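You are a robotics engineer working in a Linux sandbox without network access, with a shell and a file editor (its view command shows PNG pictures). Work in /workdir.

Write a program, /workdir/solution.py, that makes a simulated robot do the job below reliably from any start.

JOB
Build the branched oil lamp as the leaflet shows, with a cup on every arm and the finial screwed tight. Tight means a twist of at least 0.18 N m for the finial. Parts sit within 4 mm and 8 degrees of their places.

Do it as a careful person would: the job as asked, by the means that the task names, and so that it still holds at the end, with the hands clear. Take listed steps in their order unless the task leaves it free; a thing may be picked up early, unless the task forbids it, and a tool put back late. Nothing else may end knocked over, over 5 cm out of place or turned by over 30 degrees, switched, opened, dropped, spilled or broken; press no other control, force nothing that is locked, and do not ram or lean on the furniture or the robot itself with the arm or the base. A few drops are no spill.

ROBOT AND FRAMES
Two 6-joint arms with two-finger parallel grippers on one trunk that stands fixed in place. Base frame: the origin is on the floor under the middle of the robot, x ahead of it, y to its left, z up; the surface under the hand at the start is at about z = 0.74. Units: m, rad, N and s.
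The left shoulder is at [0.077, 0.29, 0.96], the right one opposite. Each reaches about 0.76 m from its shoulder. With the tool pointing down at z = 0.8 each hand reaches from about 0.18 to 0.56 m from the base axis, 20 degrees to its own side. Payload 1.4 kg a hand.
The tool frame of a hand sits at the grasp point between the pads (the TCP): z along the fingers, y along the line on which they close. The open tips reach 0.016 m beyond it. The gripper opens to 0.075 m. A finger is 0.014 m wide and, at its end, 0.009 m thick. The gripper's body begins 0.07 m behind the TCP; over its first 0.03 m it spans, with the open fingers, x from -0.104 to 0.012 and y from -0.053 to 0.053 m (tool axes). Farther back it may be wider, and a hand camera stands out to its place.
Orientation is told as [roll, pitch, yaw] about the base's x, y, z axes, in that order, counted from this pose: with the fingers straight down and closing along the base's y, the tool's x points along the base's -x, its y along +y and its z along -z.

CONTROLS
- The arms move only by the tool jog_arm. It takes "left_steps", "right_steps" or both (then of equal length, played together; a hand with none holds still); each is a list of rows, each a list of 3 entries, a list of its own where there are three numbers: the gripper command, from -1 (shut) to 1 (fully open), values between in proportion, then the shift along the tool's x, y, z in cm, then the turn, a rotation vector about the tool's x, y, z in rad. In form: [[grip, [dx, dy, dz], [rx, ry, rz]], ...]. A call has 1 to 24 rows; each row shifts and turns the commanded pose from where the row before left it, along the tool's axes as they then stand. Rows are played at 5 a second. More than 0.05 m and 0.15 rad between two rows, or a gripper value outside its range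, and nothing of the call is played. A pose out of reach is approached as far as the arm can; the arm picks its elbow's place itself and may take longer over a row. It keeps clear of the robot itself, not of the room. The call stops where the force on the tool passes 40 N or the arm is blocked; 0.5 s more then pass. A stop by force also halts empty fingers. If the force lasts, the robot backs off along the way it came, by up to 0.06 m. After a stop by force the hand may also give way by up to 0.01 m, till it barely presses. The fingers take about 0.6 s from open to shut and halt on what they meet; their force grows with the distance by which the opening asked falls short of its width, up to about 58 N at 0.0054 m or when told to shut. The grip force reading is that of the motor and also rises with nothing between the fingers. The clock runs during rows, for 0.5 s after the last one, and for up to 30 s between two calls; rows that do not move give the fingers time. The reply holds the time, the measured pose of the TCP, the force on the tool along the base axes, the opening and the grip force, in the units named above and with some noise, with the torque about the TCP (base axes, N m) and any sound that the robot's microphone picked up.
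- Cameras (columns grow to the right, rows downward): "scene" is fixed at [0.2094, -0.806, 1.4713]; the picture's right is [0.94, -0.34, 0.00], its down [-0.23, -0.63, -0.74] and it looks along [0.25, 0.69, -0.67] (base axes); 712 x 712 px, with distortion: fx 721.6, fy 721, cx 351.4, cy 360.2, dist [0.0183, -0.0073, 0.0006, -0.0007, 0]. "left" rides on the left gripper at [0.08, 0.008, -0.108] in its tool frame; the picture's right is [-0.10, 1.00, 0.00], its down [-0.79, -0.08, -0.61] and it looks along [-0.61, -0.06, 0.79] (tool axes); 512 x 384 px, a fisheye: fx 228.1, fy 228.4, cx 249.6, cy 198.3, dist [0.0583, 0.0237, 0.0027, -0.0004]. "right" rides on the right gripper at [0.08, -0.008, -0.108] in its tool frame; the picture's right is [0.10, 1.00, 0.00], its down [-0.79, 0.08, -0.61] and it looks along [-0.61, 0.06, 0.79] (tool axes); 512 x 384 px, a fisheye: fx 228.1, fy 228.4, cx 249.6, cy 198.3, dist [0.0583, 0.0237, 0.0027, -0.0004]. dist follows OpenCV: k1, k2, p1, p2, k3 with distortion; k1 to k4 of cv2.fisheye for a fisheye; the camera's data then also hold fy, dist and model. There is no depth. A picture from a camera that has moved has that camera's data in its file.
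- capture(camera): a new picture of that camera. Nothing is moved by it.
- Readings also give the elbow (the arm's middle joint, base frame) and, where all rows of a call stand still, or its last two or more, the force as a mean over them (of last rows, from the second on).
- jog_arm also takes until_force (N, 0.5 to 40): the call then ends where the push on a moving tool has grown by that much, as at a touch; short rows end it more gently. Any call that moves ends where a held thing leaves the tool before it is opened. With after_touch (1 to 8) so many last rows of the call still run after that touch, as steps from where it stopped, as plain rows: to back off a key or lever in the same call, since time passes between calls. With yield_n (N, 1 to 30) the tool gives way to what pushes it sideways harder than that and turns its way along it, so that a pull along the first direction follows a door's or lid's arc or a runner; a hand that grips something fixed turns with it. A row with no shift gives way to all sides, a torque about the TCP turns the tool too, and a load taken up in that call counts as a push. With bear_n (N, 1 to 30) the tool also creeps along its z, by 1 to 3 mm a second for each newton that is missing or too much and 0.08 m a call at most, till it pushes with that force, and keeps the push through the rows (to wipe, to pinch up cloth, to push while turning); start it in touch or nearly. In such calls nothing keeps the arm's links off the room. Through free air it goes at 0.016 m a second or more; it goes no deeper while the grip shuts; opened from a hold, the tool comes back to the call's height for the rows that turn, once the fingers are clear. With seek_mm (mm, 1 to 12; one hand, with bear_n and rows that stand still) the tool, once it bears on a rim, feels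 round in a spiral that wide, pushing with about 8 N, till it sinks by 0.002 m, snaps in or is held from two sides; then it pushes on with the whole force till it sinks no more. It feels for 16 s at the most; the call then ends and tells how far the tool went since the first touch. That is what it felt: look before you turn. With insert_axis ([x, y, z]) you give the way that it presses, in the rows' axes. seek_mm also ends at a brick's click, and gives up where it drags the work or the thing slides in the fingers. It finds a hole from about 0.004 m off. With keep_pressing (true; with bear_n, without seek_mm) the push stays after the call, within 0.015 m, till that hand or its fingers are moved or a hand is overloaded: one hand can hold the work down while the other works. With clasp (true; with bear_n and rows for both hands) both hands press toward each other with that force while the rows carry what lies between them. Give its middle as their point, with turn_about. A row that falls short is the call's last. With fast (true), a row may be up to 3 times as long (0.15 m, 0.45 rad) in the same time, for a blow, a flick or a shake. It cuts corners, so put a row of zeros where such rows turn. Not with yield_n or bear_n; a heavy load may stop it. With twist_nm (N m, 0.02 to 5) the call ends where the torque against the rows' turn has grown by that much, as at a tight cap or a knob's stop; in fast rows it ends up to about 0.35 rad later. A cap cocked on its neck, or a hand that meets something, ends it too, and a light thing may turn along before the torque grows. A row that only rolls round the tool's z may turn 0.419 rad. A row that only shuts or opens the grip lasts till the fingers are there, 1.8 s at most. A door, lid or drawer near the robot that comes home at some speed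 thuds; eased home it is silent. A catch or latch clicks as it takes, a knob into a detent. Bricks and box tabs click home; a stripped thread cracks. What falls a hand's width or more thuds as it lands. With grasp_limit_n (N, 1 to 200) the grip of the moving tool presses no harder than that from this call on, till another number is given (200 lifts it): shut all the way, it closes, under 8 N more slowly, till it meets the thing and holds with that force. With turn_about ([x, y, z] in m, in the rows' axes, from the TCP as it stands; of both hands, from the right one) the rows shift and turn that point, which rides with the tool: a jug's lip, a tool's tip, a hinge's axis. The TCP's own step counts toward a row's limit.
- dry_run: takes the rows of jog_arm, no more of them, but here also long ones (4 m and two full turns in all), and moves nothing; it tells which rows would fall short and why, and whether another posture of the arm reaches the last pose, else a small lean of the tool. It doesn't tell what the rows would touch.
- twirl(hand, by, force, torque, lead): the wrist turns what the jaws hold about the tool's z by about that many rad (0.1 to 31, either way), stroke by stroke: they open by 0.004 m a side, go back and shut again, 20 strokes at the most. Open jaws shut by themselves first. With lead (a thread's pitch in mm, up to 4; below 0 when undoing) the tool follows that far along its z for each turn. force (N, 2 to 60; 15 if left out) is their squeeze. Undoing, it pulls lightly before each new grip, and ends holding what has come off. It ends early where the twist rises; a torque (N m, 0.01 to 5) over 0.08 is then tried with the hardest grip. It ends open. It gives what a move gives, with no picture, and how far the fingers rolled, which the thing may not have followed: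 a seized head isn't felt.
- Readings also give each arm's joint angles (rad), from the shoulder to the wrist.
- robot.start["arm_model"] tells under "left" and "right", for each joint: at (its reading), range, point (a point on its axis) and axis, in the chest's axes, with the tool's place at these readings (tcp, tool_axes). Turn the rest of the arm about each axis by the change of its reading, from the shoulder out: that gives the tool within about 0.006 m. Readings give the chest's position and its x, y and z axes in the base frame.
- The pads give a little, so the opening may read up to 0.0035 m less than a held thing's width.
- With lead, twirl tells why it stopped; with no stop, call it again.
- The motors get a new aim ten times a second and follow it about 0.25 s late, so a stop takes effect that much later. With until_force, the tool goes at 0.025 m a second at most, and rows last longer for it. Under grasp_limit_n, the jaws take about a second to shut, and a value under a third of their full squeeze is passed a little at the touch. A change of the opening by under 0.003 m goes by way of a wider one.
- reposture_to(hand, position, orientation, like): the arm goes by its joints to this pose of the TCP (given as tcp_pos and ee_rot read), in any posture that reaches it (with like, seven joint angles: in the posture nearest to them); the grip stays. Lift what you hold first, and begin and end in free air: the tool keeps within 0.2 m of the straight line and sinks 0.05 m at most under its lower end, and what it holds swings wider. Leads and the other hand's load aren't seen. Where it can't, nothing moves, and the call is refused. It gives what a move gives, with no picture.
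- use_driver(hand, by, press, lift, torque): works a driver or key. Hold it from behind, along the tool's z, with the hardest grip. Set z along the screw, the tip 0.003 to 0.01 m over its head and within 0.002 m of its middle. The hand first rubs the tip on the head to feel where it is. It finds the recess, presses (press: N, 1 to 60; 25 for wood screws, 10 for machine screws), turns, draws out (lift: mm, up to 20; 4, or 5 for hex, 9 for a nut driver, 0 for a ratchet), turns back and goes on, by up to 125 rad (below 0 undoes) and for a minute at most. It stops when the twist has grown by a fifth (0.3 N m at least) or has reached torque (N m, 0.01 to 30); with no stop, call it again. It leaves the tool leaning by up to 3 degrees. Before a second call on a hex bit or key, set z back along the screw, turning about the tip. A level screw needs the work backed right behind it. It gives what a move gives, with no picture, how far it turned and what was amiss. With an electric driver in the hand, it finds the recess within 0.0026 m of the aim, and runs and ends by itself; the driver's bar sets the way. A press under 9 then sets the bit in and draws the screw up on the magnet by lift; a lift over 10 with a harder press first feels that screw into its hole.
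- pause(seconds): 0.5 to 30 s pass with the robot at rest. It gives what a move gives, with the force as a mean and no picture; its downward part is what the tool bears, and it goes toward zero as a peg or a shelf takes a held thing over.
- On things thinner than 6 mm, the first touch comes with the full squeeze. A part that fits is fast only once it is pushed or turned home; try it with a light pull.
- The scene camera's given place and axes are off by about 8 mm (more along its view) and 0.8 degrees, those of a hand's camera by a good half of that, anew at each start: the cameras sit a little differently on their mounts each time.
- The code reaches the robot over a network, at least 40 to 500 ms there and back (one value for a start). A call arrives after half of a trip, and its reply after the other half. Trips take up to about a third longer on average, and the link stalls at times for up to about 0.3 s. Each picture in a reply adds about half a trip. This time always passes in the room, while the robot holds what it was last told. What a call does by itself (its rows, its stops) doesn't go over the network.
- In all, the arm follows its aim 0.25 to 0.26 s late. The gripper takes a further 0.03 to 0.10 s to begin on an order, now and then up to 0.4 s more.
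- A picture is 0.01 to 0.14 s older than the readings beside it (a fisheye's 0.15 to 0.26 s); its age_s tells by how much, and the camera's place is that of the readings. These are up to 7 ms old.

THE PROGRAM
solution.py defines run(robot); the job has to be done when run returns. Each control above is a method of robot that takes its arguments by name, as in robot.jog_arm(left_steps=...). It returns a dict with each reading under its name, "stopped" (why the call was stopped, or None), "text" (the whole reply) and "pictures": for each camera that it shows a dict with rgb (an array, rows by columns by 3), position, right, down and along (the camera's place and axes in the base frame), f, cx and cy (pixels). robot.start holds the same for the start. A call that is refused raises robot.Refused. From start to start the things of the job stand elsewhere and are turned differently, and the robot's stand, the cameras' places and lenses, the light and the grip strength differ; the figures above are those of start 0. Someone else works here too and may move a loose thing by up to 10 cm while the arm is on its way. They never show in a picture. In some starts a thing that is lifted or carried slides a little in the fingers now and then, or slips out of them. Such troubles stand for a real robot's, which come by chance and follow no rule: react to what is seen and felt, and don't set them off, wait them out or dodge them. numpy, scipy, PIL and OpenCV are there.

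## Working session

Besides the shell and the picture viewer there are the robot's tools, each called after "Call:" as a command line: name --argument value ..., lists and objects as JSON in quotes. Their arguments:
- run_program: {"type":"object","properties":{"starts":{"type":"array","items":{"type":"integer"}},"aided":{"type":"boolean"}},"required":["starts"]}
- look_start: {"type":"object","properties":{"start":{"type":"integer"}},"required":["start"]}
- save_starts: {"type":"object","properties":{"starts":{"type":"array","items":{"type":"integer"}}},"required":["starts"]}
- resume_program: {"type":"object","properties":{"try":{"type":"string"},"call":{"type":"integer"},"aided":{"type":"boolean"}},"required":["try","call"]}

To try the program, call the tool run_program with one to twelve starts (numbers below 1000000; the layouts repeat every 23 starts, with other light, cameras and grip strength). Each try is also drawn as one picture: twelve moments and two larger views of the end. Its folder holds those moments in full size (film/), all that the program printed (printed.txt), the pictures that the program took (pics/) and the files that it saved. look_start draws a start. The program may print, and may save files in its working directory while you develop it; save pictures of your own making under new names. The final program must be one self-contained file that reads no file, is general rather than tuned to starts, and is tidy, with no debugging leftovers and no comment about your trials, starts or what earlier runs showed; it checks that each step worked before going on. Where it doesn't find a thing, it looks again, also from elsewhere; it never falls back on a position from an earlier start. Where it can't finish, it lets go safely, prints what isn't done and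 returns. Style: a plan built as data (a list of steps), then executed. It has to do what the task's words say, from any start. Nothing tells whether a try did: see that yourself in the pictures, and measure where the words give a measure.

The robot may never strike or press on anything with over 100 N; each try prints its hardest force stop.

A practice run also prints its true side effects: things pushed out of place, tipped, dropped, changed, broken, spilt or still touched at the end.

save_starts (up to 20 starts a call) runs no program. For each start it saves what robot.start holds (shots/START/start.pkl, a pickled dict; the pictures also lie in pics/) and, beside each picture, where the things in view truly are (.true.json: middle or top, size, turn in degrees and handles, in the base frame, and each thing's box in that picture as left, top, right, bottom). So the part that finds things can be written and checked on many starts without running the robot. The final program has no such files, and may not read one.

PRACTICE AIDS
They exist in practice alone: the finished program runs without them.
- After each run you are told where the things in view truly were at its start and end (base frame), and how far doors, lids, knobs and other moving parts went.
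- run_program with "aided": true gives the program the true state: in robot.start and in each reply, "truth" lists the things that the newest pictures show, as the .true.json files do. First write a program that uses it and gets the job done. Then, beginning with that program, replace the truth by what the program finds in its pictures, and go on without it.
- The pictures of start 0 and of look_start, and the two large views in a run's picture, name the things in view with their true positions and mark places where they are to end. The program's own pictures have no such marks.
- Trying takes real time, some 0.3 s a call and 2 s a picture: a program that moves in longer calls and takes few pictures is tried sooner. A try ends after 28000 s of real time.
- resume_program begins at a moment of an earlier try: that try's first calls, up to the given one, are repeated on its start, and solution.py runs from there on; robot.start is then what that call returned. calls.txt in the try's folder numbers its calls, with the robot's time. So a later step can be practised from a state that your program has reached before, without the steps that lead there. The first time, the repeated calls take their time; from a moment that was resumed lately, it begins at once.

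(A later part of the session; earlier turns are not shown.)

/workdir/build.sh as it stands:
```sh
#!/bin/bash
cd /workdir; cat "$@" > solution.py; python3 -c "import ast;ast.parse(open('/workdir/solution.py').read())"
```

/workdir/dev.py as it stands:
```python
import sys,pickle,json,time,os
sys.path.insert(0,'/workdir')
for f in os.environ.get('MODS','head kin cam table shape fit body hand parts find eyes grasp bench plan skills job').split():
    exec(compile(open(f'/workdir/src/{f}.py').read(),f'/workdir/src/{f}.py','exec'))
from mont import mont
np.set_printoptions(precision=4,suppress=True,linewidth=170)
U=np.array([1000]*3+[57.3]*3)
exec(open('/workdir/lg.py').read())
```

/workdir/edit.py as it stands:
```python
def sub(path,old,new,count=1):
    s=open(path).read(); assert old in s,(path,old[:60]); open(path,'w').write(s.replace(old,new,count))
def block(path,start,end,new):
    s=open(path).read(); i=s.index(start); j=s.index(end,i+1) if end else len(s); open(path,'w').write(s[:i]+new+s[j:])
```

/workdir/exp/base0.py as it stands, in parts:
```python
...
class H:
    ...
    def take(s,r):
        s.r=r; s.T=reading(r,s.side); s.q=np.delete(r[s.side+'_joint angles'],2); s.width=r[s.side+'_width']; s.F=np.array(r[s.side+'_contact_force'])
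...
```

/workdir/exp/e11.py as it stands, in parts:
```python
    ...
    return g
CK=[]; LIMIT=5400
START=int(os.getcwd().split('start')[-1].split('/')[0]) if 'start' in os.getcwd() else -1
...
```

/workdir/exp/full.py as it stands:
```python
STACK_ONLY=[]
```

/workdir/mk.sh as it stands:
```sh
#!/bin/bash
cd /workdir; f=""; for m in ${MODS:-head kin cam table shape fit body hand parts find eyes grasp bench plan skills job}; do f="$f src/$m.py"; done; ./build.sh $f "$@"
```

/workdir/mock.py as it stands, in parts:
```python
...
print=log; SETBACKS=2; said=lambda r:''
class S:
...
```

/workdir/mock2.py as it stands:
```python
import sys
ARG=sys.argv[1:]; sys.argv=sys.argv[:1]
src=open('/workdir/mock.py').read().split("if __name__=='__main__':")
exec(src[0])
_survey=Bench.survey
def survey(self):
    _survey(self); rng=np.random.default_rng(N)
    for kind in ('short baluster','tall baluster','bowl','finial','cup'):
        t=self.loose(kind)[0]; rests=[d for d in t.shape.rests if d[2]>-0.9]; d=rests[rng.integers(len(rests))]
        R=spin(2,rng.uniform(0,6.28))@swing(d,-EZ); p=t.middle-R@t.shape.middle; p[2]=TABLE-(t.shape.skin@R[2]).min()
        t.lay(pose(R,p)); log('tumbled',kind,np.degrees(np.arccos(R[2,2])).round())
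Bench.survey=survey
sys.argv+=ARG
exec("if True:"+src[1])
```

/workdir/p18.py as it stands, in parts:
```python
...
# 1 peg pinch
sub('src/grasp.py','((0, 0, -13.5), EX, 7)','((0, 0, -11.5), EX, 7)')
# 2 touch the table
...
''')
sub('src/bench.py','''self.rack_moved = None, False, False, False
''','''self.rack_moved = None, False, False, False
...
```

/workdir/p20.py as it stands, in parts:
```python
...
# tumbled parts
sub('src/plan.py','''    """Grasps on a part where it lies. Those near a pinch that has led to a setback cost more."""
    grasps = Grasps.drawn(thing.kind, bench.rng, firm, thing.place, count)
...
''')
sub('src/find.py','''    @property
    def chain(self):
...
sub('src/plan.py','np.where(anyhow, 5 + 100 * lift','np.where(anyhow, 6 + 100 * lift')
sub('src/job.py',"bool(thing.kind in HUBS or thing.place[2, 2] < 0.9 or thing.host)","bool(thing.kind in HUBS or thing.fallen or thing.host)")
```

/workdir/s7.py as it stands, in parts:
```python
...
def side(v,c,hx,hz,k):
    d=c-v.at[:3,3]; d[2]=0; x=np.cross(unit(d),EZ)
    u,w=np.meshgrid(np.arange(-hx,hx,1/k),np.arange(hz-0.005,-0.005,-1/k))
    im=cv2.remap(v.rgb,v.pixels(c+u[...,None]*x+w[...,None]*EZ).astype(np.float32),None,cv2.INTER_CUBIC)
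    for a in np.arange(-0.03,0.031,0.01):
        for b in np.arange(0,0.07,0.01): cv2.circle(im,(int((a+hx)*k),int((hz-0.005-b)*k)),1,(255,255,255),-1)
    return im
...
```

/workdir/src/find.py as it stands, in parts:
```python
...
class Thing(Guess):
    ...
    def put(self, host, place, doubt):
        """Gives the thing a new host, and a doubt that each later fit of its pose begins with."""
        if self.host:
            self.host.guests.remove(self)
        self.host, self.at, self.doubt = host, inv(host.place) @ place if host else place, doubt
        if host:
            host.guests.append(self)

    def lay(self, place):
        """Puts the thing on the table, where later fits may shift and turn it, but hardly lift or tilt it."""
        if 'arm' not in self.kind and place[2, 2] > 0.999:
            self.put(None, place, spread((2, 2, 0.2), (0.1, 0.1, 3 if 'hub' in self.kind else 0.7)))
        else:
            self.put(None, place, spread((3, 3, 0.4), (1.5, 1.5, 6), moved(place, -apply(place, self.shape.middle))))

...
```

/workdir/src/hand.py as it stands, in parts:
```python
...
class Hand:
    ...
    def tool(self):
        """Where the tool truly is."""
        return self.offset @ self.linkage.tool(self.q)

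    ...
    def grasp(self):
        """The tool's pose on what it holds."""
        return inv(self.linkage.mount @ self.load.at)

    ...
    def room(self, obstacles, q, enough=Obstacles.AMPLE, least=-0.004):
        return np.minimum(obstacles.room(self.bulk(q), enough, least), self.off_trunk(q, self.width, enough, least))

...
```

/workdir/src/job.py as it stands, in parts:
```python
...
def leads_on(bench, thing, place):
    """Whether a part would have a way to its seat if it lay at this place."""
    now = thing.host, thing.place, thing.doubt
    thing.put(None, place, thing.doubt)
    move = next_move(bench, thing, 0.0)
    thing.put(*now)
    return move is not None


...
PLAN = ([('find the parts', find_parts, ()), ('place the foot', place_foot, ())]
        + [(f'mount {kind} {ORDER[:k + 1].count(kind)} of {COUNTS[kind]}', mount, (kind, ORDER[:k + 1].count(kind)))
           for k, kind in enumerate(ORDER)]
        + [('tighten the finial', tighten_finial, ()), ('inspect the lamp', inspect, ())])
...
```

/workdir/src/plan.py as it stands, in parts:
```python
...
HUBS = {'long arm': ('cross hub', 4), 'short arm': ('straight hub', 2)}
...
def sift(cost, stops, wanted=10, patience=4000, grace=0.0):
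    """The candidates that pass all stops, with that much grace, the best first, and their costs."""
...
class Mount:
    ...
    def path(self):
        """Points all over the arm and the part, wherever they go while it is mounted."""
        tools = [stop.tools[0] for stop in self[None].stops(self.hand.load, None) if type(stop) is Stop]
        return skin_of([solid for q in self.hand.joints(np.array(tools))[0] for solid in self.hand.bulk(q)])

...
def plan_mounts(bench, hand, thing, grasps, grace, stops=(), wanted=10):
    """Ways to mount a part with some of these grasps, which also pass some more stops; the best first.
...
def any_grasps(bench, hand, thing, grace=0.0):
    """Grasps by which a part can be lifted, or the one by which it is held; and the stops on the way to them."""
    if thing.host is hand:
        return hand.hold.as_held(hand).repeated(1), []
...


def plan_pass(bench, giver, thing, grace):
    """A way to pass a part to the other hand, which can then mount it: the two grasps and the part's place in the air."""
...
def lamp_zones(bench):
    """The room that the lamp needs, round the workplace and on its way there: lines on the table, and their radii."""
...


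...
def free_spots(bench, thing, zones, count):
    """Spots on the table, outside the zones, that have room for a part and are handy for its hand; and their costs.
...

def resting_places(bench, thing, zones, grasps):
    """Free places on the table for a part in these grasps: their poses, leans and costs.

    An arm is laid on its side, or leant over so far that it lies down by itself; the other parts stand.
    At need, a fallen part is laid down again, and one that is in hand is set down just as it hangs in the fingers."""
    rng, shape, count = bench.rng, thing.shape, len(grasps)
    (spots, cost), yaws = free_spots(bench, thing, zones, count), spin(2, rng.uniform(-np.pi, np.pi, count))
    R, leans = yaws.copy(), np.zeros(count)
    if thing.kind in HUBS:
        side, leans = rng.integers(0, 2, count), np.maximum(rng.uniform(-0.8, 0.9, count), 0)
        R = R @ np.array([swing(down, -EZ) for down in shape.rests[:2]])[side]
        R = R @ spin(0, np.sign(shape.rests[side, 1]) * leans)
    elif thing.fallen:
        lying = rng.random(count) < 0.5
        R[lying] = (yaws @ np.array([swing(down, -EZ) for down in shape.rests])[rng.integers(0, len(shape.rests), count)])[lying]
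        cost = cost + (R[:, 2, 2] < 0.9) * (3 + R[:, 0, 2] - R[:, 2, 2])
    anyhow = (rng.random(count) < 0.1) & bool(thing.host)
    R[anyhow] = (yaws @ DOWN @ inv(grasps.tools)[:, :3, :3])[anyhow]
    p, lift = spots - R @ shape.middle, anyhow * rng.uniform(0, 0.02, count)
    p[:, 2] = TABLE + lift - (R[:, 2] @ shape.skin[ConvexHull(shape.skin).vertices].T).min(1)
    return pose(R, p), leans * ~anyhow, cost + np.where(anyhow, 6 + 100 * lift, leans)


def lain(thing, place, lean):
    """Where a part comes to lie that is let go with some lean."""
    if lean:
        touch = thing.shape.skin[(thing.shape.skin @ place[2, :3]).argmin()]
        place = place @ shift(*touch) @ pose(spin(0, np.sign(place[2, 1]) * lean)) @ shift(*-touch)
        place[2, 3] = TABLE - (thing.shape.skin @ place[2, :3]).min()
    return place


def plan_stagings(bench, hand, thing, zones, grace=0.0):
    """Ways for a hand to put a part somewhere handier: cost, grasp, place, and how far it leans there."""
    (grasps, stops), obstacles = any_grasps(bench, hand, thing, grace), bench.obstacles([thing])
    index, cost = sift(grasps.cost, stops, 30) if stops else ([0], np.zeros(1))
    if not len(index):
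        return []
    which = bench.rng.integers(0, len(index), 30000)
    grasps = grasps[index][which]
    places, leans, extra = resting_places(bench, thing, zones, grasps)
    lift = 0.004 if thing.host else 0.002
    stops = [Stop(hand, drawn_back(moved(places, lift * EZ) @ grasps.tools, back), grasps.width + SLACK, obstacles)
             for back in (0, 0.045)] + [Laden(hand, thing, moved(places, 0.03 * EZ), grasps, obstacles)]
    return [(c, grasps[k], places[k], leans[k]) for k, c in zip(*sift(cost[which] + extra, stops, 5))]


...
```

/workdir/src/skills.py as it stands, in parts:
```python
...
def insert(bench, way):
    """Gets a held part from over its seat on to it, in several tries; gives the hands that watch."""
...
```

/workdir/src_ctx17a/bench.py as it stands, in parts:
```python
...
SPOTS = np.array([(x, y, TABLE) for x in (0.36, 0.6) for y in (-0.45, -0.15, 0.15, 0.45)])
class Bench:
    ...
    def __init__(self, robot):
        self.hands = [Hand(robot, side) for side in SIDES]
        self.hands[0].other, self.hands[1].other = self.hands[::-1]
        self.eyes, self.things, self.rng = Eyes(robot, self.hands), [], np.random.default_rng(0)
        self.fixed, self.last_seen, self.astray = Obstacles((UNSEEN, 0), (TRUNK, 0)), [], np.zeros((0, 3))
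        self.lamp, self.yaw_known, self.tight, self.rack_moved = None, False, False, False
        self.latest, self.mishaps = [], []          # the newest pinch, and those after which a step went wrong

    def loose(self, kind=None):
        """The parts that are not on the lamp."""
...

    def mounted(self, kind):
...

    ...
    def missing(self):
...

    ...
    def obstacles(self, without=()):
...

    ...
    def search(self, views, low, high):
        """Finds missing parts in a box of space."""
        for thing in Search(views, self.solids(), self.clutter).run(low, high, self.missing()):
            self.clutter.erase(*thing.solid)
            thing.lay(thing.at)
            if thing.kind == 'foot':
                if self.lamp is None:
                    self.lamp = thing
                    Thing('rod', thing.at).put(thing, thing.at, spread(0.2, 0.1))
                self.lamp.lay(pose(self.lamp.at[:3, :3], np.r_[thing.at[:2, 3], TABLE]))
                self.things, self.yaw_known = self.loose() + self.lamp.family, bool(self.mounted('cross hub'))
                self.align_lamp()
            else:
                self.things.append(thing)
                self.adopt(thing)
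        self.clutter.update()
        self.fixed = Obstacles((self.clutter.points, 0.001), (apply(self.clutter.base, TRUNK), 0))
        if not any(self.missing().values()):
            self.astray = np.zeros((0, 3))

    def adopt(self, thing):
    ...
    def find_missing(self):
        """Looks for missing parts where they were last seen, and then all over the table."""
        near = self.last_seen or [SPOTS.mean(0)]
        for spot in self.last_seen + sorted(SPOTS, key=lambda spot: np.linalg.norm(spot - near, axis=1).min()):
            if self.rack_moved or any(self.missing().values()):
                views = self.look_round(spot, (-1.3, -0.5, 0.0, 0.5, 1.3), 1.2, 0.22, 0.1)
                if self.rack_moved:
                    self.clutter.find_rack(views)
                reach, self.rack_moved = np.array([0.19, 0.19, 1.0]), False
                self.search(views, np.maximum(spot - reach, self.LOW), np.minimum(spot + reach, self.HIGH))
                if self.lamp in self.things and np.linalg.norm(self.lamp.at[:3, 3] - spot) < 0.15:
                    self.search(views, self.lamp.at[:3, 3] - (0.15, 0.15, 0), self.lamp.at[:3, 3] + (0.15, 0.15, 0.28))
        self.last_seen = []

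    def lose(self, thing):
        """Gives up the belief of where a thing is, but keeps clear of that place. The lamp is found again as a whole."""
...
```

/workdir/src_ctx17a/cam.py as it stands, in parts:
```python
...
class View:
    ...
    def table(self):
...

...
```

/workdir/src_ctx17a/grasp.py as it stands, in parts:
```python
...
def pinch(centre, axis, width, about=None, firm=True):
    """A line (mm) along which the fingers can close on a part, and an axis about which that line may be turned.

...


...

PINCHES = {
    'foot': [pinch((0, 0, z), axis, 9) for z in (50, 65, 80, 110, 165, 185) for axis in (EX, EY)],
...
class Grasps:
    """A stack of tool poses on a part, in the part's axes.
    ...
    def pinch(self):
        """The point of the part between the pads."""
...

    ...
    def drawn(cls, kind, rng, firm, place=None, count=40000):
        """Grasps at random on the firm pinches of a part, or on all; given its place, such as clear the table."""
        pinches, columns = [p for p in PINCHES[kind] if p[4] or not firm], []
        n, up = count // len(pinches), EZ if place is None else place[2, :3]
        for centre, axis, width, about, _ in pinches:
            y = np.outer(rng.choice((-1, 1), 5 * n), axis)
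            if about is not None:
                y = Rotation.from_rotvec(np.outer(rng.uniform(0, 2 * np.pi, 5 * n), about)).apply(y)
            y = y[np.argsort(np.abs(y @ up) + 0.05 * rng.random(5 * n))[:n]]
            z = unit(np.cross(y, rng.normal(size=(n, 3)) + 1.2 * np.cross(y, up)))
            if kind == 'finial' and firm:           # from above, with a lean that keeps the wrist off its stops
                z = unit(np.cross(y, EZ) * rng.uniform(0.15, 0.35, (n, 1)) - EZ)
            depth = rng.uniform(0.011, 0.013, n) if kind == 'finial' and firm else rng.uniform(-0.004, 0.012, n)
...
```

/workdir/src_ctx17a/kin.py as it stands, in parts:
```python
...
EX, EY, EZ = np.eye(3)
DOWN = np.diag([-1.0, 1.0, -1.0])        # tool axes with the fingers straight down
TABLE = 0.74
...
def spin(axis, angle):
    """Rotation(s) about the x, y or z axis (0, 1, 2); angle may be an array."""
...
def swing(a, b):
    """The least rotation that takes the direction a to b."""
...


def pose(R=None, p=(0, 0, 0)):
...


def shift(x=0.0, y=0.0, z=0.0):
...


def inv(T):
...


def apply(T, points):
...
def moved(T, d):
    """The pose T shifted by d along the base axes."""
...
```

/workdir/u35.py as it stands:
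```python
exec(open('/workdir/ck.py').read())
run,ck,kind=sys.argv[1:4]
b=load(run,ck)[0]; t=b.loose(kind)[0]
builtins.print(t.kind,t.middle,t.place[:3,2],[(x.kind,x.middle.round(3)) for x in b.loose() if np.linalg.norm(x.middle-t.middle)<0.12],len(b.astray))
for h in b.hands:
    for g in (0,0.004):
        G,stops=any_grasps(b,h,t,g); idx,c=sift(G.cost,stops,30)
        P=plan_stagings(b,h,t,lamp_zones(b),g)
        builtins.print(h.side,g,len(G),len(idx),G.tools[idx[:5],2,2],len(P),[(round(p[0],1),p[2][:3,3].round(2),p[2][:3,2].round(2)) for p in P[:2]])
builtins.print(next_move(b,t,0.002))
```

```bash
cd /workdir && export OMP_NUM_THREADS=1 && cat > p21.py <<'E'
from edit import *
sub('src/grasp.py','''PINCHES = {''','''def slanting(foot, rim, height):
    """Pinches all round a vessel, from the edge of its foot to its rim on the far side."""
    centre, across = (0, (rim - foot) / 2, height / 2), (0, foot + rim, height)
    return [pinch(R @ centre, R @ across, np.linalg.norm(across), firm=False) for R in spin(2, np.arange(24) * np.pi / 12)]


FALLEN_PINCHES = {'cup': slanting(9.5, 20.5, 26.5), 'bowl': slanting(12.3, 26.6, 36.8)}
PINCHES = {''')
sub('src/grasp.py','''        pinches, columns = [p for p in PINCHES[kind] if p[4] or not firm], []
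        n, up = count // len(pinches), EZ if place is None else place[2, :3]
''','''        up, columns = EZ if place is None else place[2, :3], []
        pinches = PINCHES[kind] + [p for p in FALLEN_PINCHES.get(kind, []) if abs(p[1] @ up) < 0.25]
        pinches = [p for p in pinches if p[4] or not firm]
        n = count // len(pinches)
''')
sub('src/find.py','''        if 'arm' not in self.kind and place[2, 2] > 0.999:''','''        if 'baluster' in self.kind and place[:3, 2] @ (0.96 * EZ - place[:3, 3]) < 0:
            place = place @ pose(spin(0, np.pi), 2 * self.shape.middle)     # its ends are alike: the nearer is its top
        if 'arm' not in self.kind and place[2, 2] > 0.999:''')
sub('src/job.py','    thing.put(None, place, thing.doubt)\n','    thing.lay(place)\n')
sub('src/bench.py','''        if not any(self.missing().values()):
            self.astray = np.zeros((0, 3))
''','')
sub('src/bench.py','''        """Looks for missing parts where they were last seen, and then all over the table."""
        near = self.last_seen or [SPOTS.mean(0)]
        for spot in self.last_seen + sorted(SPOTS, key=lambda spot: np.linalg.norm(spot - near, axis=1).min()):
''','''        """Looks for missing parts where they were last seen, and then all over the table, unless that has failed thrice."""
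        near = self.last_seen or [SPOTS.mean(0)]
        spots = sorted(SPOTS, key=lambda spot: np.linalg.norm(spot - near, axis=1).min())
        for spot in self.last_seen + spots * (self.in_vain < 3):
''')
sub('src/bench.py','''        self.last_seen = []

''','''        self.last_seen, self.in_vain = [], (self.in_vain + 1) * any(self.missing().values())
        if self.lamp in self.things:
            self.astray = np.zeros((0, 3))

''')
sub('src/bench.py','self.lamp, self.yaw_known, self.tight, self.rack_moved = None, False, False, False','self.lamp, self.yaw_known, self.tight, self.rack_moved, self.in_vain = None, False, False, False, 0')
E
python3 p21.py;  python3 u35.py 030_start102 1052 cup; (timeout 500 python3 mock2.py 24 > v/m24.txt 2>&1 &) ; timeout 500 python3 mock2.py 28; cat v/m24.txt
```

```text
cup [ 0.46 -0.21  0.75] [0.58 0.62 0.53] [('cup', array([ 0.46, -0.21,  0.76]))] 0
left 0 51424 0 [] 0 []
left 0.004 51395 0 [] 0 []
right 0 51302 13 [-0.01 -0.01  0.12  0.14  0.15] 26 [(np.float64(5.8), array([ 0.27, -0.53,  0.75]), array([-0.82, -0.31,  0.48])), (np.float64(6.0), array([ 0.35, -0.51,  0.75]), array([-0.72, -0.5 ,  0.48]))]
right 0.004 51413 23 [-0.09 -0.09 -0.07 -0.08 -0.03] 40 [(np.float64(5.4), array([ 0.36, -0.56,  0.75]), array([-0.82, -0.31,  0.48])), (np.float64(5.5), array([ 0.28, -0.52,  0.75]), array([-0.79, -0.37,  0.48]))]
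None
```

```bash
cd /workdir && export OMP_NUM_THREADS=1; ps aux | grep mock | head; cat v/m24.txt; tail -3 runs/mock/28.txt runs/mock/24.txt | cut -c1-200; free -m
```

```text
agent     9701  0.0  0.0   4320  2672 ?        S    02:59   0:00 grep mock
               total        used        free      shared  buff/cache   available
Mem:            3987         407        3411          13         438        3579
Swap:              0           0           0tail: option used in invalid context -- 3
```

```bash
cd /workdir && export OMP_NUM_THREADS=1; wc -c mock2.py mock.py; ls -la mock2.py runs/mock/28.txt runs/mock/24.txt; timeout 100 python3 mock2.py 28; echo rc $?
```

```text
 667 mock2.py
5732 mock.py
6399 total
-rw-r--r-- 1 agent agent    667 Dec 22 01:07 mock2.py
-rw-r--r-- 1 agent agent 123406 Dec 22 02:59 runs/mock/24.txt
-rw-r--r-- 1 agent agent  42719 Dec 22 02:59 runs/mock/28.txt
rc 124
```

```bash
cd /workdir && grep -v "VP\|WARN" runs/mock/24.txt | tail -n 12 | cut -c1-130; grep -v "VP\|WARN\|plan_" runs/mock/24.txt | grep "pick\|put_down\|hand_over\|tumbled\|mount" | tail -n 24 | cut -c1-100; grep -v "VP\|WARN" runs/mock/28.txt | tail -n 30 | cut -c1-130
```

```text
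812    plan_stagings right finial[ 0.39 -0.53] cpu 0.1 11
812    plan_direct right finial[ 0.34 -0.5 ] cpu 0.1 0
812    plan_direct left finial[ 0.34 -0.5 ] cpu 0.1 0
812    plan_pass right finial[ 0.34 -0.5 ] cpu 0.5 
812    plan_pass left finial[ 0.34 -0.5 ] cpu 0.2 
812    plan_stagings right finial[ 0.39 -0.53] cpu 0.1 12
812    plan_direct right finial[ 0.3  -0.47] cpu 0.2 0
812    plan_direct left finial[ 0.3  -0.47] cpu 0.1 0
812    plan_pass right finial[ 0.3  -0.47] cpu 0.4 
812    plan_pass left finial[ 0.3  -0.47] cpu 0.2 
812    plan_stagings right finial[ 0.39 -0.53] cpu 0.1 6
812    plan_direct right finial[ 0.38 -0.48] cpu 0.2 0
745 mount long arm 4 of 4
745 mount cup 1 of 6
745 mount cup 2 of 6
745 mount cup 3 of 6
745 mount cup 4 of 6
745 mount tall baluster 1 of 1
745 mount straight hub 1 of 1
745 mount short arm 1 of 2
745 mount short arm 2 of 2
745 mount cup 5 of 6
745 mount cup 6 of 6
745 mount bowl 1 of 1
745 mount finial 1 of 1
751    pick right finial[ 0.41 -0.38] cpu 0.1 
757    put_down right cpu 0.1 
763    pick right finial[ 0.43 -0.27] cpu 0.1 
769    put_down right cpu 0.1 
776    pick right finial[ 0.3  -0.46] cpu 0.1 
782    put_down right cpu 0.1 
788    pick right finial[ 0.44 -0.42] cpu 0.1 
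794    put_down right cpu 0.1 
800    pick right finial[ 0.3  -0.47] cpu 0.1 
806    put_down right cpu 0.1 
812    pick right finial[ 0.39 -0.53] cpu 0.1 
457    plan_pass left short arm[0.37 0.08] cpu 3.7 
457    plan_pass right short arm[0.37 0.08] cpu 0.3 
457    plan_stagings left short arm[0.6  0.14] cpu 0.1 21
457    plan_direct left short arm[0.37 0.14] cpu 0.0 0
457    plan_direct right short arm[0.37 0.14] cpu 0.0 0
457    plan_pass left short arm[0.37 0.14] cpu 3.9 
457    plan_pass right short arm[0.37 0.14] cpu 0.4 
457    plan_stagings left short arm[0.6  0.14] cpu 0.1 34
457    plan_direct left short arm[0.36 0.55] cpu 0.0 0
457    plan_direct right short arm[0.36 0.55] cpu 0.0 0
457    plan_pass left short arm[0.36 0.55] cpu 3.8 
457    plan_pass right short arm[0.36 0.55] cpu 0.1 
457    plan_stagings left short arm[0.6  0.14] cpu 0.1 28
457    plan_direct left short arm[0.41 0.18] cpu 0.0 0
457    plan_direct right short arm[0.41 0.18] cpu 0.0 0
457    plan_pass left short arm[0.41 0.18] cpu 4.1 
457    plan_pass right short arm[0.41 0.18] cpu 0.4 
457    plan_stagings left short arm[0.6  0.14] cpu 0.1 25
457    plan_direct left short arm[0.41 0.09] cpu 0.0 0
457    plan_direct right short arm[0.41 0.09] cpu 0.0 0
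457    plan_pass left short arm[0.41 0.09] cpu 4.2 
457    plan_pass right short arm[0.41 0.09] cpu 0.4 
457    plan_stagings left short arm[0.6  0.14] cpu 0.1 20
457    plan_direct left short arm[0.5  0.12] cpu 0.0 0
457    plan_direct right short arm[0.5  0.12] cpu 0.0 0
457    plan_pass left short arm[0.5  0.12] cpu 3.6 
457    plan_pass right short arm[0.5  0.12] cpu 0.3 
464    put_down left cpu 0.1 
464    plan_direct left short arm[0.41 0.5 ] cpu 0.0 0
464    plan_direct right short arm[0.41 0.5 ] cpu 0.0 0
```

```bash
cd /workdir && grep -v "VP\|WARN\|plan_\|sits\|tap\|width\|off \|end \|plugged\|pushed" runs/mock/28.txt | cut -c1-100 | awk 'NR<32 || NR>52'; grep -n "mount short arm 1" -A14 runs/mock/28.txt | cut -c1-100
```

```text
0 find the parts
4 tumbled short baluster 115.0
4 tumbled tall baluster 180.0
4 tumbled bowl 64.0
4 tumbled finial 103.0
4 tumbled cup 61.0
4 place the foot
11    pick right short baluster[ 0.4  -0.07] cpu 0.1 
17    put_down right cpu 0.1 
24    pick right cup[ 0.38 -0.16] cpu 0.1 
31    put_down right cpu 0.1 
38    pick left cup[ 0.31 -0.02] cpu 0.1 
44    put_down left cpu 0.1 
53   slid [-1.8399  0.6982 -1.0994  0.104  -0.3372 -0.0659] [-0.8 -0.4  0. ] 0.009
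63   felt [-0.25    0.25    0.0001] [0. 0. 0.] 0.0 [-9.7303 -9.7308 -8.0005]
69    slide right cpu 0.6 
69 mount dish 1 of 1
76    pick right dish[ 0.59 -0.28] cpu 0.1 
99    seat right pivot -0.68 drop 0.000 cpu 0.8 
99 mount short baluster 1 of 1
106    pick right short baluster[ 0.44 -0.29] cpu 0.1 
123    seat right pivot -0.00 drop 0.024 cpu 0.5 
123 mount cross hub 1 of 1
130    pick right cross hub[ 0.53 -0.43] cpu 0.1 
146    seat right pivot -0.00 drop 0.010 cpu 0.6 
146 mount long arm 1 of 4
154    pick left long arm[0.35 0.24] cpu 0.1 
164    hand_over left cpu 0.3 
176    seat right pivot -0.00 drop 0.000 cpu 0.6 
176 mount long arm 2 of 4
184    pick left long arm[0.34 0.31] cpu 0.1 
346 mount cup 4 of 6
353    pick left cup[0.56 0.23] cpu 0.1 
367    seat left pivot -0.00 drop 0.000 cpu 0.5 
367 mount tall baluster 1 of 1
374    pick right tall baluster[ 0.66 -0.45] cpu 0.1 
392    seat right pivot -0.00 drop 0.000 cpu 0.5 
392 mount straight hub 1 of 1
399    pick right straight hub[ 0.41 -0.38] cpu 0.2 
414    seat right pivot -0.00 drop 0.000 cpu 0.7 
414 mount short arm 1 of 2
424    pick left short arm[0.37 0.07] cpu 0.5 
436    hand_over left cpu 0.1 
448    seat right pivot -0.00 drop 0.000 cpu 0.3 
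448 mount short arm 2 of 2
457    pick left short arm[0.6  0.14] cpu 0.1 
464    put_down left cpu 0.1 
287:414 mount short arm 1 of 2
288-414    plan_direct left short arm[0.36 0.07] cpu 0.0 0
289-414    plan_direct right short arm[0.36 0.07] cpu 0.0 0
290-414    plan_pass left short arm[0.36 0.07] cpu 1.6 True
291-421    WARN glide room -3.5 left reach_for pick
292-423   width 7.0 of 7.0
293-424    pick left short arm[0.37 0.07] cpu 0.5 
294-424    plan_direct left short arm[0.37 0.07] cpu 0.0 0
295-424    plan_pass left short arm[0.37 0.07] cpu 1.1 True
296-433   width 11.2 of 11.2
297-436    hand_over left cpu 0.1 
298-436    plan_direct right short arm[0.44 0.26] cpu 0.1 50
299-439    VP left span 0.17 elev 15 az 144 cpu 0.1
300-439   off [-0.0269  0.0071 25.0086  0.0012  0.0047 -0.    ]
301-442    VP left span 0.22 elev 10 az 69 cpu 0.1
```

```bash
cd /workdir && export OMP_NUM_THREADS=1 && cat > mock3.py <<'E'
# mock3.py N "step name" : run the tumbled mock up to a step, then serve files v/cmdN.py
import sys
N0,STOPAT=sys.argv[1:3]
s=open('/workdir/mock2.py').read().replace('ARG=sys.argv[1:]','ARG=sys.argv[1:2]').replace('sys.argv+=ARG','''
def serve(bench):
    global b; b=bench; builtins.print('ready',flush=True)
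    f=f'/workdir/v/cmd{N0}.py'
    while True:
        if os.path.exists(f):
            c=open(f).read(); os.remove(f)
            try: exec(c,globals())
            except Exception: builtins.print(traceback.format_exc())
            builtins.print('finished',flush=True)
        time.sleep(0.2)
k=[p[0] for p in PLAN].index(STOPAT); PLAN.insert(k,('serve',serve,()))
sys.argv+=ARG''')
exec(s)
E
rm -f v/cmd*.py; (timeout 1500 python3 mock3.py 28 "mount short arm 2 of 2" > v/o28.txt 2>&1 &); (timeout 1500 python3 mock3.py 24 "mount dish 1 of 1" > v/o24.txt 2>&1 &)
cat > srv.sh <<'E'
#!/bin/bash
# srv.sh N < code
: > /workdir/v/o$1.txt; cat > /workdir/v/tmp$1.py; mv /workdir/v/tmp$1.py /workdir/v/cmd$1.py
for i in $(seq 1 ${T:-400}); do grep -aq finished /workdir/v/o$1.txt && break; sleep 0.5; done; tr -d '\0' < /workdir/v/o$1.txt
E
chmod +x srv.sh; ./srv.sh 24 <<'E'
P=builtins.print; t=b.loose('finial')[0]; h=b.hands[1]; P(t.middle,t.place[:3,2])
for spot in ((0.35,-0.45),(0.45,-0.35)):
  for yaw in range(0,360,60):
    R=spin(2,np.radians(yaw))@spin(1,np.radians(104)); p=np.r_[spot,0]-R@t.shape.middle; p[2]=TABLE-(t.shape.skin@R[2]).min(); t.lay(pose(R,p))
    G,stops=any_grasps(b,h,t,0); idx,c=sift(G.cost,stops,30); S=plan_stagings(b,h,t,lamp_zones(b),0)
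    P(spot,yaw,len(idx),np.sort(G.tools[idx,2,2])[:4],np.sort(G.tools[:,2,2])[:1],[(round(x[0],1),round(x[2][2,2],2)) for x in S[:3]])
E
```

```text
ready
[ 0.4701 -0.4718  0.7504] [ 0.5326  0.8123 -0.2379]
(0.35, -0.45) 0 0 [] [-1.] []
(0.35, -0.45) 60 93 [-0.3947 -0.3865 -0.3807 -0.3748] [-1.] [(np.float64(4.8), np.float64(-0.23)), (np.float64(4.9), np.float64(0.71)), (np.float64(5.0), np.float64(0.71))]
(0.35, -0.45) 120 97 [-0.5655 -0.5644 -0.5608 -0.5596] [-1.] [(np.float64(4.0), np.float64(0.71)), (np.float64(4.0), np.float64(0.71)), (np.float64(4.1), np.float64(0.71))]
(0.35, -0.45) 180 0 [] [-1.] []
(0.35, -0.45) 240 0 [] [-1.] []
(0.35, -0.45) 300 0 [] [-1.] []
(0.45, -0.35) 0 210 [-0.0255 -0.0224 -0.019  -0.0041] [-1.] [(np.float64(5.8), np.float64(-0.23)), (np.float64(5.8), np.float64(-0.23)), (np.float64(5.9), np.float64(-0.23))]
(0.45, -0.35) 60 219 [-0.1354 -0.1095 -0.1077 -0.1027] [-1.] [(np.float64(5.3), np.float64(-0.23)), (np.float64(5.4), np.float64(0.71)), (np.float64(5.4), np.float64(0.71))]
(0.45, -0.35) 120 108 [-0.5777 -0.5727 -0.5717 -0.5684] [-1.] [(np.float64(3.8), np.float64(0.71)), (np.float64(4.0), np.float64(0.71)), (np.float64(4.1), np.float64(0.71))]
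(0.45, -0.35) 180 207 [-0.4829 -0.4827 -0.4775 -0.476 ] [-1.] [(np.float64(4.5), np.float64(-0.23)), (np.float64(4.5), np.float64(0.71)), (np.float64(4.5), np.float64(0.71))]
(0.45, -0.35) 240 112 [-0.5834 -0.5795 -0.5788 -0.5787] [-1.] [(np.float64(3.7), np.float64(0.71)), (np.float64(3.9), np.float64(0.71)), (np.float64(4.0), np.float64(0.71))]
(0.45, -0.35) 300 150 [-0.2738 -0.2713 -0.2585 -0.2547] [-1.] [(np.float64(5.3), np.float64(0.71)), (np.float64(5.4), np.float64(0.71)), (np.float64(5.4), np.float64(0.71))]
finished
```

```bash
cd /workdir && export OMP_NUM_THREADS=1 && cat > p22.py <<'E'
from edit import *
sub('src/grasp.py',"'bowl': slanting(12.3, 26.6, 36.8)}","'bowl': slanting(12.3, 26.6, 36.8),\n                  'finial': [pinch((0, 0, 23.5), EY, 21, EZ, False)]}")
sub('src/grasp.py','''        pinches = PINCHES[kind] + [p for p in FALLEN_PINCHES.get(kind, []) if abs(p[1] @ up) < 0.25]
        pinches = [p for p in pinches if p[4] or not firm]
''','''        more = [p for p in FALLEN_PINCHES.get(kind, []) if up[2] < 0.9 and (p[3] is EZ or abs(p[1] @ up) < 0.25)]
        pinches = [p for p in PINCHES[kind] + more if p[4] or not firm]
''')
E
python3 p22.py; ./srv.sh 24 <<'E'
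exec(open('/workdir/src/grasp.py').read())
P=builtins.print; t=b.loose('finial')[0]; h=b.hands[1]
for spot in ((0.45,-0.35),):
  for yaw in range(0,360,60):
    R=spin(2,np.radians(yaw))@spin(1,np.radians(104)); p=np.r_[spot,0]-R@t.shape.middle; p[2]=TABLE-(t.shape.skin@R[2]).min(); t.lay(pose(R,p))
    G,stops=any_grasps(b,h,t,0); idx,c=sift(G.cost,stops,30); S=plan_stagings(b,h,t,lamp_zones(b),0)
    P(spot,yaw,len(idx),np.sort(G.tools[idx,2,2])[:4],(G.width[idx]<0.022).mean(),[(round(float(x[0]),1),round(float(x[2][2,2]),2)) for x in S[:3]])
E
cat v/o28.txt; ./srv.sh 28 <<'E'
P=builtins.print; t=b.loose('short arm')[0]; L,Rr=b.hands
hub=b.mounted('straight hub')[0]; P(hub.place[:3,0],[x.middle for x in hub.guests],b.lamp.at[:3,0],Rr.q,Rr.tool[:3,3])
for g in (0,0.001,0.002):
    m=plan_mounts(b,Rr,t,Grasps.drawn(t.kind,b.rng,True),g,wanted=5); P(g,len(m),[(round(float(c),2),w.grasps.tools[:3,2].round(2),w.grasps.tools[:3,0].round(2)) for c,w in m[:3]])
P('start room',Rr.room(b.obstacles([t]),Rr.q[None]))
E
```

```text
(0.45, -0.35) 0 110 [0.0024 0.0036 0.0161 0.0165] 0.02727272727272727 [(5.8, -0.23), (5.8, -0.23), (5.8, -0.23)]
(0.45, -0.35) 60 95 [-0.0891 -0.0803 -0.0783 -0.0764] 0.0 [(5.1, 0.71), (5.4, 0.71), (5.4, -0.23)]
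(0.45, -0.35) 120 112 [-0.5835 -0.5766 -0.5739 -0.5731] 0.008928571428571428 [(3.9, 0.71), (4.1, 0.71), (4.2, 0.71)]
(0.45, -0.35) 180 216 [-0.4881 -0.4742 -0.474  -0.4738] 0.004629629629629629 [(4.3, 0.71), (4.4, 0.71), (4.4, -0.23)]
(0.45, -0.35) 240 115 [-0.5891 -0.5886 -0.5871 -0.583 ] 0.008695652173913044 [(3.9, 0.71), (3.9, 0.71), (4.0, 0.71)]
(0.45, -0.35) 300 150 [-0.2785 -0.2569 -0.2545 -0.2518] 0.0 [(5.4, -0.23), (5.4, 0.71), (5.5, 0.71)]
finished
ready
[0.6395 0.7688 0.    ] [array([ 0.3895, -0.0734,  0.9202])] [-0.7688  0.6395 -0.    ] [ 0.6008  0.467   1.2226  1.3498  1.5502 -0.2771] [ 0.3703 -0.0978  0.9802]
0 71 [(2.09, array([-0.88,  0.  , -0.48]), array([ 0.48,  0.  , -0.88])), (2.1, array([-0.85,  0.  , -0.52]), array([ 0.52,  0.  , -0.85])), (2.2, array([-0.83,  0.  , -0.55]), array([ 0.55,  0.  , -0.83]))]
0.001 126 [(1.92, array([-0.84,  0.  , -0.53]), array([ 0.53,  0.  , -0.84])), (1.97, array([-0.84,  0.  , -0.54]), array([ 0.54,  0.  , -0.84])), (2.01, array([-0.87,  0.  , -0.5 ]), array([ 0.5 ,  0.  , -0.87]))]
0.002 252 [(1.89, array([-0.89,  0.  , -0.46]), array([ 0.46,  0.  , -0.89])), (1.93, array([-0.87,  0.  , -0.5 ]), array([ 0.5 ,  0.  , -0.87])), (1.94, array([-0.88,  0.  , -0.48]), array([ 0.48,  0.  , -0.88]))]
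start room [0.0081]
finished
```

```bash
cd /workdir && export OMP_NUM_THREADS=1 && cat > p23.py <<'E'
from edit import *
sub('src/grasp.py',"'bowl': slanting(12.3, 26.6, 36.8),\n                  'finial': [pinch((0, 0, 23.5), EY, 21, EZ, False)]}","'bowl': slanting(12.3, 26.6, 36.8)}")
sub('src/grasp.py',"if up[2] < 0.9 and (p[3] is EZ or abs(p[1] @ up) < 0.25)]","if abs(p[1] @ up) < 0.25]")
block('src/plan.py','def resting_places','def plan_stagings','''def resting_places(bench, thing, zones, grasps):
    """Free places on the table for a part in these grasps: their poses, leans and costs.

    An arm is laid on its side and the other parts stand; both may be let go with a lean, if they then settle by themselves.
    At need, a fallen part is laid down again, and one that is in hand is set down just as it hangs in the fingers."""
    rng, shape, count = bench.rng, thing.shape, len(grasps)
    (spots, cost), (yaws, rolls) = free_spots(bench, thing, zones, count), spin(2, rng.uniform(-np.pi, np.pi, (2, count)))
    R, leans = yaws.copy(), np.zeros(count)
    if thing.kind in HUBS:
        side, leans = rng.integers(0, 2, count), np.maximum(rng.uniform(-0.8, 0.9, count), 0)
        R = R @ np.array([swing(down, -EZ) for down in shape.rests[:2]])[side]
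        R = R @ spin(0, np.sign(shape.rests[side, 1]) * leans)
    elif thing.fallen:
        rests, lying = np.array([swing(down, -EZ) for down in shape.rests if down[2] > -0.6]), rng.random(count) < 0.4
        leans = ~lying * np.clip(rng.uniform(-0.2, 1.3, count), 0, 1) * (0.45 if shape.radius < 0.03 else 0.3)
        R = R @ np.where(lying[:, None, None], rests[rng.integers(0, len(rests), count)], spin(0, leans) @ rolls)
        cost = cost + lying * (3 + R[:, 0, 2] - R[:, 2, 2])
    anyhow = (rng.random(count) < 0.1) & bool(thing.host)
    R[anyhow] = (yaws @ DOWN @ inv(grasps.tools)[:, :3, :3])[anyhow]
    p, lift = spots - R @ shape.middle, anyhow * rng.uniform(0, 0.02, count)
    p[:, 2] = TABLE + lift - (R[:, 2] @ shape.skin[ConvexHull(shape.skin).vertices].T).min(1)
    return pose(R, p), leans * ~anyhow, cost + np.where(anyhow, 6 + 100 * lift, leans)


def lain(thing, place, lean):
    """Where a part comes to rest that is let go with some lean."""
    if lean:
        skin, rests = thing.shape.skin, thing.shape.rests[:2] if thing.kind in HUBS else -EZ[None]
        touch, down = apply(place, skin[(skin @ place[2, :3]).argmin()]), rests[(rests @ place[2, :3]).argmin()]
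        place = shift(*touch) @ pose(swing(place[:3, :3] @ down, -EZ)) @ shift(*-touch) @ place
        place[2, 3] = TABLE - (skin @ place[2, :3]).min()
    return place


''')
E
python3 p23.py; ./srv.sh 24 <<'E'
exec(open('/workdir/src/grasp.py').read());exec(open('/workdir/src/plan.py').read())
P=builtins.print; h=b.hands[1]
for kind,tilt in (('finial',104),('cup',61),('cup',180),('short baluster',80),('bowl',64),('tall baluster',89)):
  t=b.loose(kind)[0]; old=t.at; out=[]
  for yaw in range(0,360,60):
    R=spin(2,np.radians(yaw))@spin(1,np.radians(tilt)); p=np.r_[0.45,-0.35,0]-R@t.shape.middle; p[2]=TABLE-(t.shape.skin@R[2]).min(); t.lay(pose(R,p))
    S=plan_stagings(b,h,t,lamp_zones(b),0)
    out+=[(round(float(x[0]),1),round(float(x[3]),2),round(float(lain(t,*x[2:])[2,2]),2)) for x in S[:1]] or [None]
  P(kind,tilt,out); t.at=old
E
./srv.sh 28 <<'E'
P=builtins.print; t=b.loose('short arm')[0]; L,Rr=b.hands; old=t.at
t.at=moved(old,np.array([0.4,0.2,0])-old[:3,3]*(1,1,0))
_m=meeting
def meeting(bench,giver,thing,give,take,n=100000):
    r=_m(bench,giver,thing,give,take,n); P('  meet',(give.pinch*1e3).round(),give.tools[:3,2].round(2),give.tools[:3,0].round(2),take.tools[:3,2].round(2),take.tools[:3,0].round(2),r is not None); return r
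_s=sift
def sift(cost,stops,wanted=10,patience=4000,grace=0.0):
    r=_s(cost,stops,wanted,patience,grace); P('    sift',len(cost),len(r[0])); return r
P(plan_pass(b,L,t,0.0) is not None); t.at=old; sift=_s
E
```

```text
finial 104 [(5.8, 0.0, -0.23), (5.7, 0.0, -0.23), (3.3, 0.45, 1.0), (3.4, 0.45, 1.0), (3.5, 0.45, 1.0), (4.5, 0.45, 1.0)]
cup 61 [(2.7, 0.26, 1.0), (1.5, 0.0, 1.0), (1.8, 0.0, 1.0), (1.5, 0.02, 1.0), (1.6, 0.0, 1.0), (1.4, 0.0, 1.0)]
cup 180 [(8.3, 0.0, -1.0), (8.3, 0.0, -1.0), (8.2, 0.0, -1.0), (8.3, 0.0, -1.0), (8.3, 0.0, -1.0), (8.2, 0.0, -1.0)]
short baluster 80 [(3.0, 0.45, 1.0), (2.6, 0.14, 1.0), (2.0, 0.0, 1.0), (2.3, 0.16, 1.0), (3.5, 0.45, 1.0), (2.4, 0.45, 1.0)]
bowl 64 [(3.4, 0.0, 0.44), (1.4, 0.01, 1.0), (1.6, 0.0, 1.0), (1.3, 0.0, 1.0), (1.5, 0.0, 1.0), (1.4, 0.02, 1.0)]
tall baluster 89 [(1.9, 0.0, 1.0), (5.8, 0.0, 0.03), (1.9, 0.0, 1.0), (1.8, 0.0, 1.0), (5.9, 0.0, 0.03), (2.0, 0.0, 1.0)]
finished
    sift 23416 10
    sift 40000 71
    sift 23416 15
    sift 1041 26
  meet [  0.  -0. -11.] [ 0.   -0.99 -0.14] [ 0.   -0.14  0.99] [-0.85  0.   -0.52] [ 0.52  0.   -0.85] True
True
finished
```

```bash
cd /workdir && export OMP_NUM_THREADS=1 && ./srv.sh 28 <<'E'
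P(t.middle,t.place[:3,:3].round(2))
def meeting(bench,giver,thing,give,take,n=100000):
    r=_m(bench,giver,thing,give,take,n); P('  meet',(give.pinch*1e3).round(),give.tools[:3,2].round(2),give.tools[:3,0].round(2),take.tools[:3,2].round(2),take.tools[:3,0].round(2),r is not None); return r
P(plan_pass(b,L,t,0.0) is not None)
for flip in (0,1):
  for yaw in range(0,360,60):
    R=spin(2,np.radians(yaw))@swing(t.shape.rests[flip],-EZ); p=np.r_[0.4,0.25,0]-R@t.shape.middle; p[2]=TABLE-(t.shape.skin@R[2]).min(); t.lay(pose(R,p))
    P(flip,yaw,plan_pass(b,L,t,0.0) is not None)
t.at=old
E
```

```text
[0.6048 0.1395 0.7478] [[-0.96 -0.02  0.28]
 [ 0.28 -0.11  0.95]
 [ 0.01  0.99  0.11]]
False
0 0 False
0 60 False
0 120 False
  meet [  0.   0. -14.] [ 0.   -0.99 -0.11] [ 0.   -0.11  0.99] [-0.86  0.   -0.51] [ 0.51  0.   -0.86] True
0 180 True
0 240 False
0 300 False
  meet [  0.  -0. -12.] [ 0.    0.99 -0.11] [-0.    0.11  0.99] [-0.84  0.   -0.54] [ 0.54  0.   -0.84] True
1 0 True
  meet [  0.  -0. -12.] [ 0.    0.99 -0.12] [-0.    0.12  0.99] [-0.86  0.   -0.51] [ 0.51  0.   -0.86] True
1 60 True
  meet [  0.   0. -11.] [ 0.    0.99 -0.11] [-0.    0.11  0.99] [-0.83  0.   -0.56] [ 0.56  0.   -0.83] True
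1 120 True
1 180 False
1 240 False
1 300 False
finished
```

```bash
cd /workdir && export OMP_NUM_THREADS=1 && pkill -f mock3.py; (timeout 280 python3 mock2.py 24 > v/m24.txt 2>&1 &) ; timeout 280 python3 mock2.py 29; cat v/m24.txt; for n in 24 29; do grep "tumbled" runs/mock/$n.txt | cut -d' ' -f3- | tr '\n' ';'; grep -v "plan_\|VP" runs/mock/$n.txt | tail -n 3 | cut -c1-100; done
```

```text
29 all calls 629 rows 7003 pics 304 cpu 104 {'pick': 25, 'put_down': 6, 'slide': 1, 'tight': 14, 'hand_over': 6}
short baluster 115.0;tall baluster 88.0;bowl 180.0;finial 104.0;cup 61.0;438 mount short arm 1 of 2
444   width 18.8 of 18.8
445    pick left short arm[0.45 0.21] cpu 0.1 
short baluster 79.0;tall baluster 88.0;bowl 64.0;finial 104.0;cup 61.0;628   sits [ 0. -0.  0.  0. -0.  0.]
628   sits [-0. -0.  0.  0.  0.  0.]
628   sits [-0. -0.  0.  0. -0. -0.]
```

```bash
cd /workdir && grep -n "mount short arm 1" -A100 runs/mock/24.txt | grep -v plan_direct | cut -c1-90 | head -50; grep -c "" runs/mock/24.txt; awk '/plan_/{for(i=1;i<=NF;i++) if($i=="cpu") s[$2" "$4$5]+=$(i+1)} END{for(k in s) if(s[k]>8) print k,s[k]}' runs/mock/24.txt | head
```

```text
326:438 mount short arm 1 of 2
329-438    plan_pass left short arm[0.44 0.21] cpu 5.3 
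330-438    plan_pass right short arm[0.44 0.21] cpu 0.4 
333-438    plan_pass left short arm[0.61 0.3 ] cpu 2.7 
334-438    plan_pass right short arm[0.61 0.3 ] cpu 0.1 
335-438    plan_stagings left short arm[0.44 0.21] cpu 1.5 9
336-438    plan_stagings right short arm[0.44 0.21] cpu 0.9 12
339-438    plan_pass left short arm[0.33 0.39] cpu 2.0 True
340-444   width 18.8 of 18.8
341-445    pick left short arm[0.45 0.21] cpu 0.1 
342-445    plan_stagings left short arm[0.45 0.21] cpu 0.1 32
345-445    plan_pass left short arm[0.34 0.38] cpu 2.3 True
346-452    put_down left cpu 0.1 
349-452    plan_pass left short arm[0.61 0.3 ] cpu 2.6 
350-452    plan_pass right short arm[0.61 0.3 ] cpu 0.1 
352
plan_pass longarm[0.44 9.1
plan_pass longarm[0.41 22.2
```

```bash
cd /workdir && awk '{for(i=1;i<=NF;i++) if($i=="cpu") {s[$2]+=$(i+1); n[$2]++}} END{for(k in s) print k,s[k],n[k]}' runs/mock/24.txt; awk '{for(i=1;i<=NF;i++) if($i=="cpu" && $(i+1)>4.5) print}' runs/mock/24.txt | cut -c1-90 | head; grep -h "done real" runs/030_start1{03,12,14}/log.txt | awk '{print $1,$4,$6}' | awk 'NR%8==0' | tr '\n' ';'
```

```text
plan_stagings 11.6 21
plan_pass 77 38
seat 9.3 14
plan_slides 0.9 2
put_down 1.1 6
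pick 3.5 20
plan_direct 11.7 83
VP 5.7 32
hand_over 1.6 5
slide 0.4 1
201    plan_pass left long arm[0.41 0.23] cpu 4.7 
201    plan_pass right long arm[0.41 0.23] cpu 4.9 
230    plan_pass left long arm[0.41 0.23] cpu 4.7 
264    plan_pass left long arm[0.41 0.23] cpu 4.8 
438    plan_pass left short arm[0.44 0.21] cpu 5.3 
422|1141 1154 104;850|2335 2130 207;1374|4051 3953 449;411|969 918 67;821|1953 1857 127;55|127 180 32;544|1334 1309 122;879|2126 1994 177;
```

```bash
cd /workdir && grep -h "done real" runs/030_start1{03,12,14}/log.txt | awk '{print $8}' | tr '\n' ' '; cp -r src src_ctx17b; ./mk.sh exp/dbg.py exp/full.py exp/e11.py && python3 -c "import ast;ast.parse(open('solution.py').read())"; sed -i 's/LIMIT=5400/LIMIT=4500/' exp/full.py; ./mk.sh exp/dbg.py exp/full.py exp/e11.py
```

```text
336 336 336 337 337 347 347 347 347 353 353 353 353 353 353 353 353 419 419 419 419 419 419 419 349 349 349 349 349 349 349 349 349 353 353 353 353 353 353 353 353 353 353 353 353 353 353 350 350 350 350 350 350 350 350 414 414 414 414 414 414 414 414 414 414 414 414 414 414 414 
```

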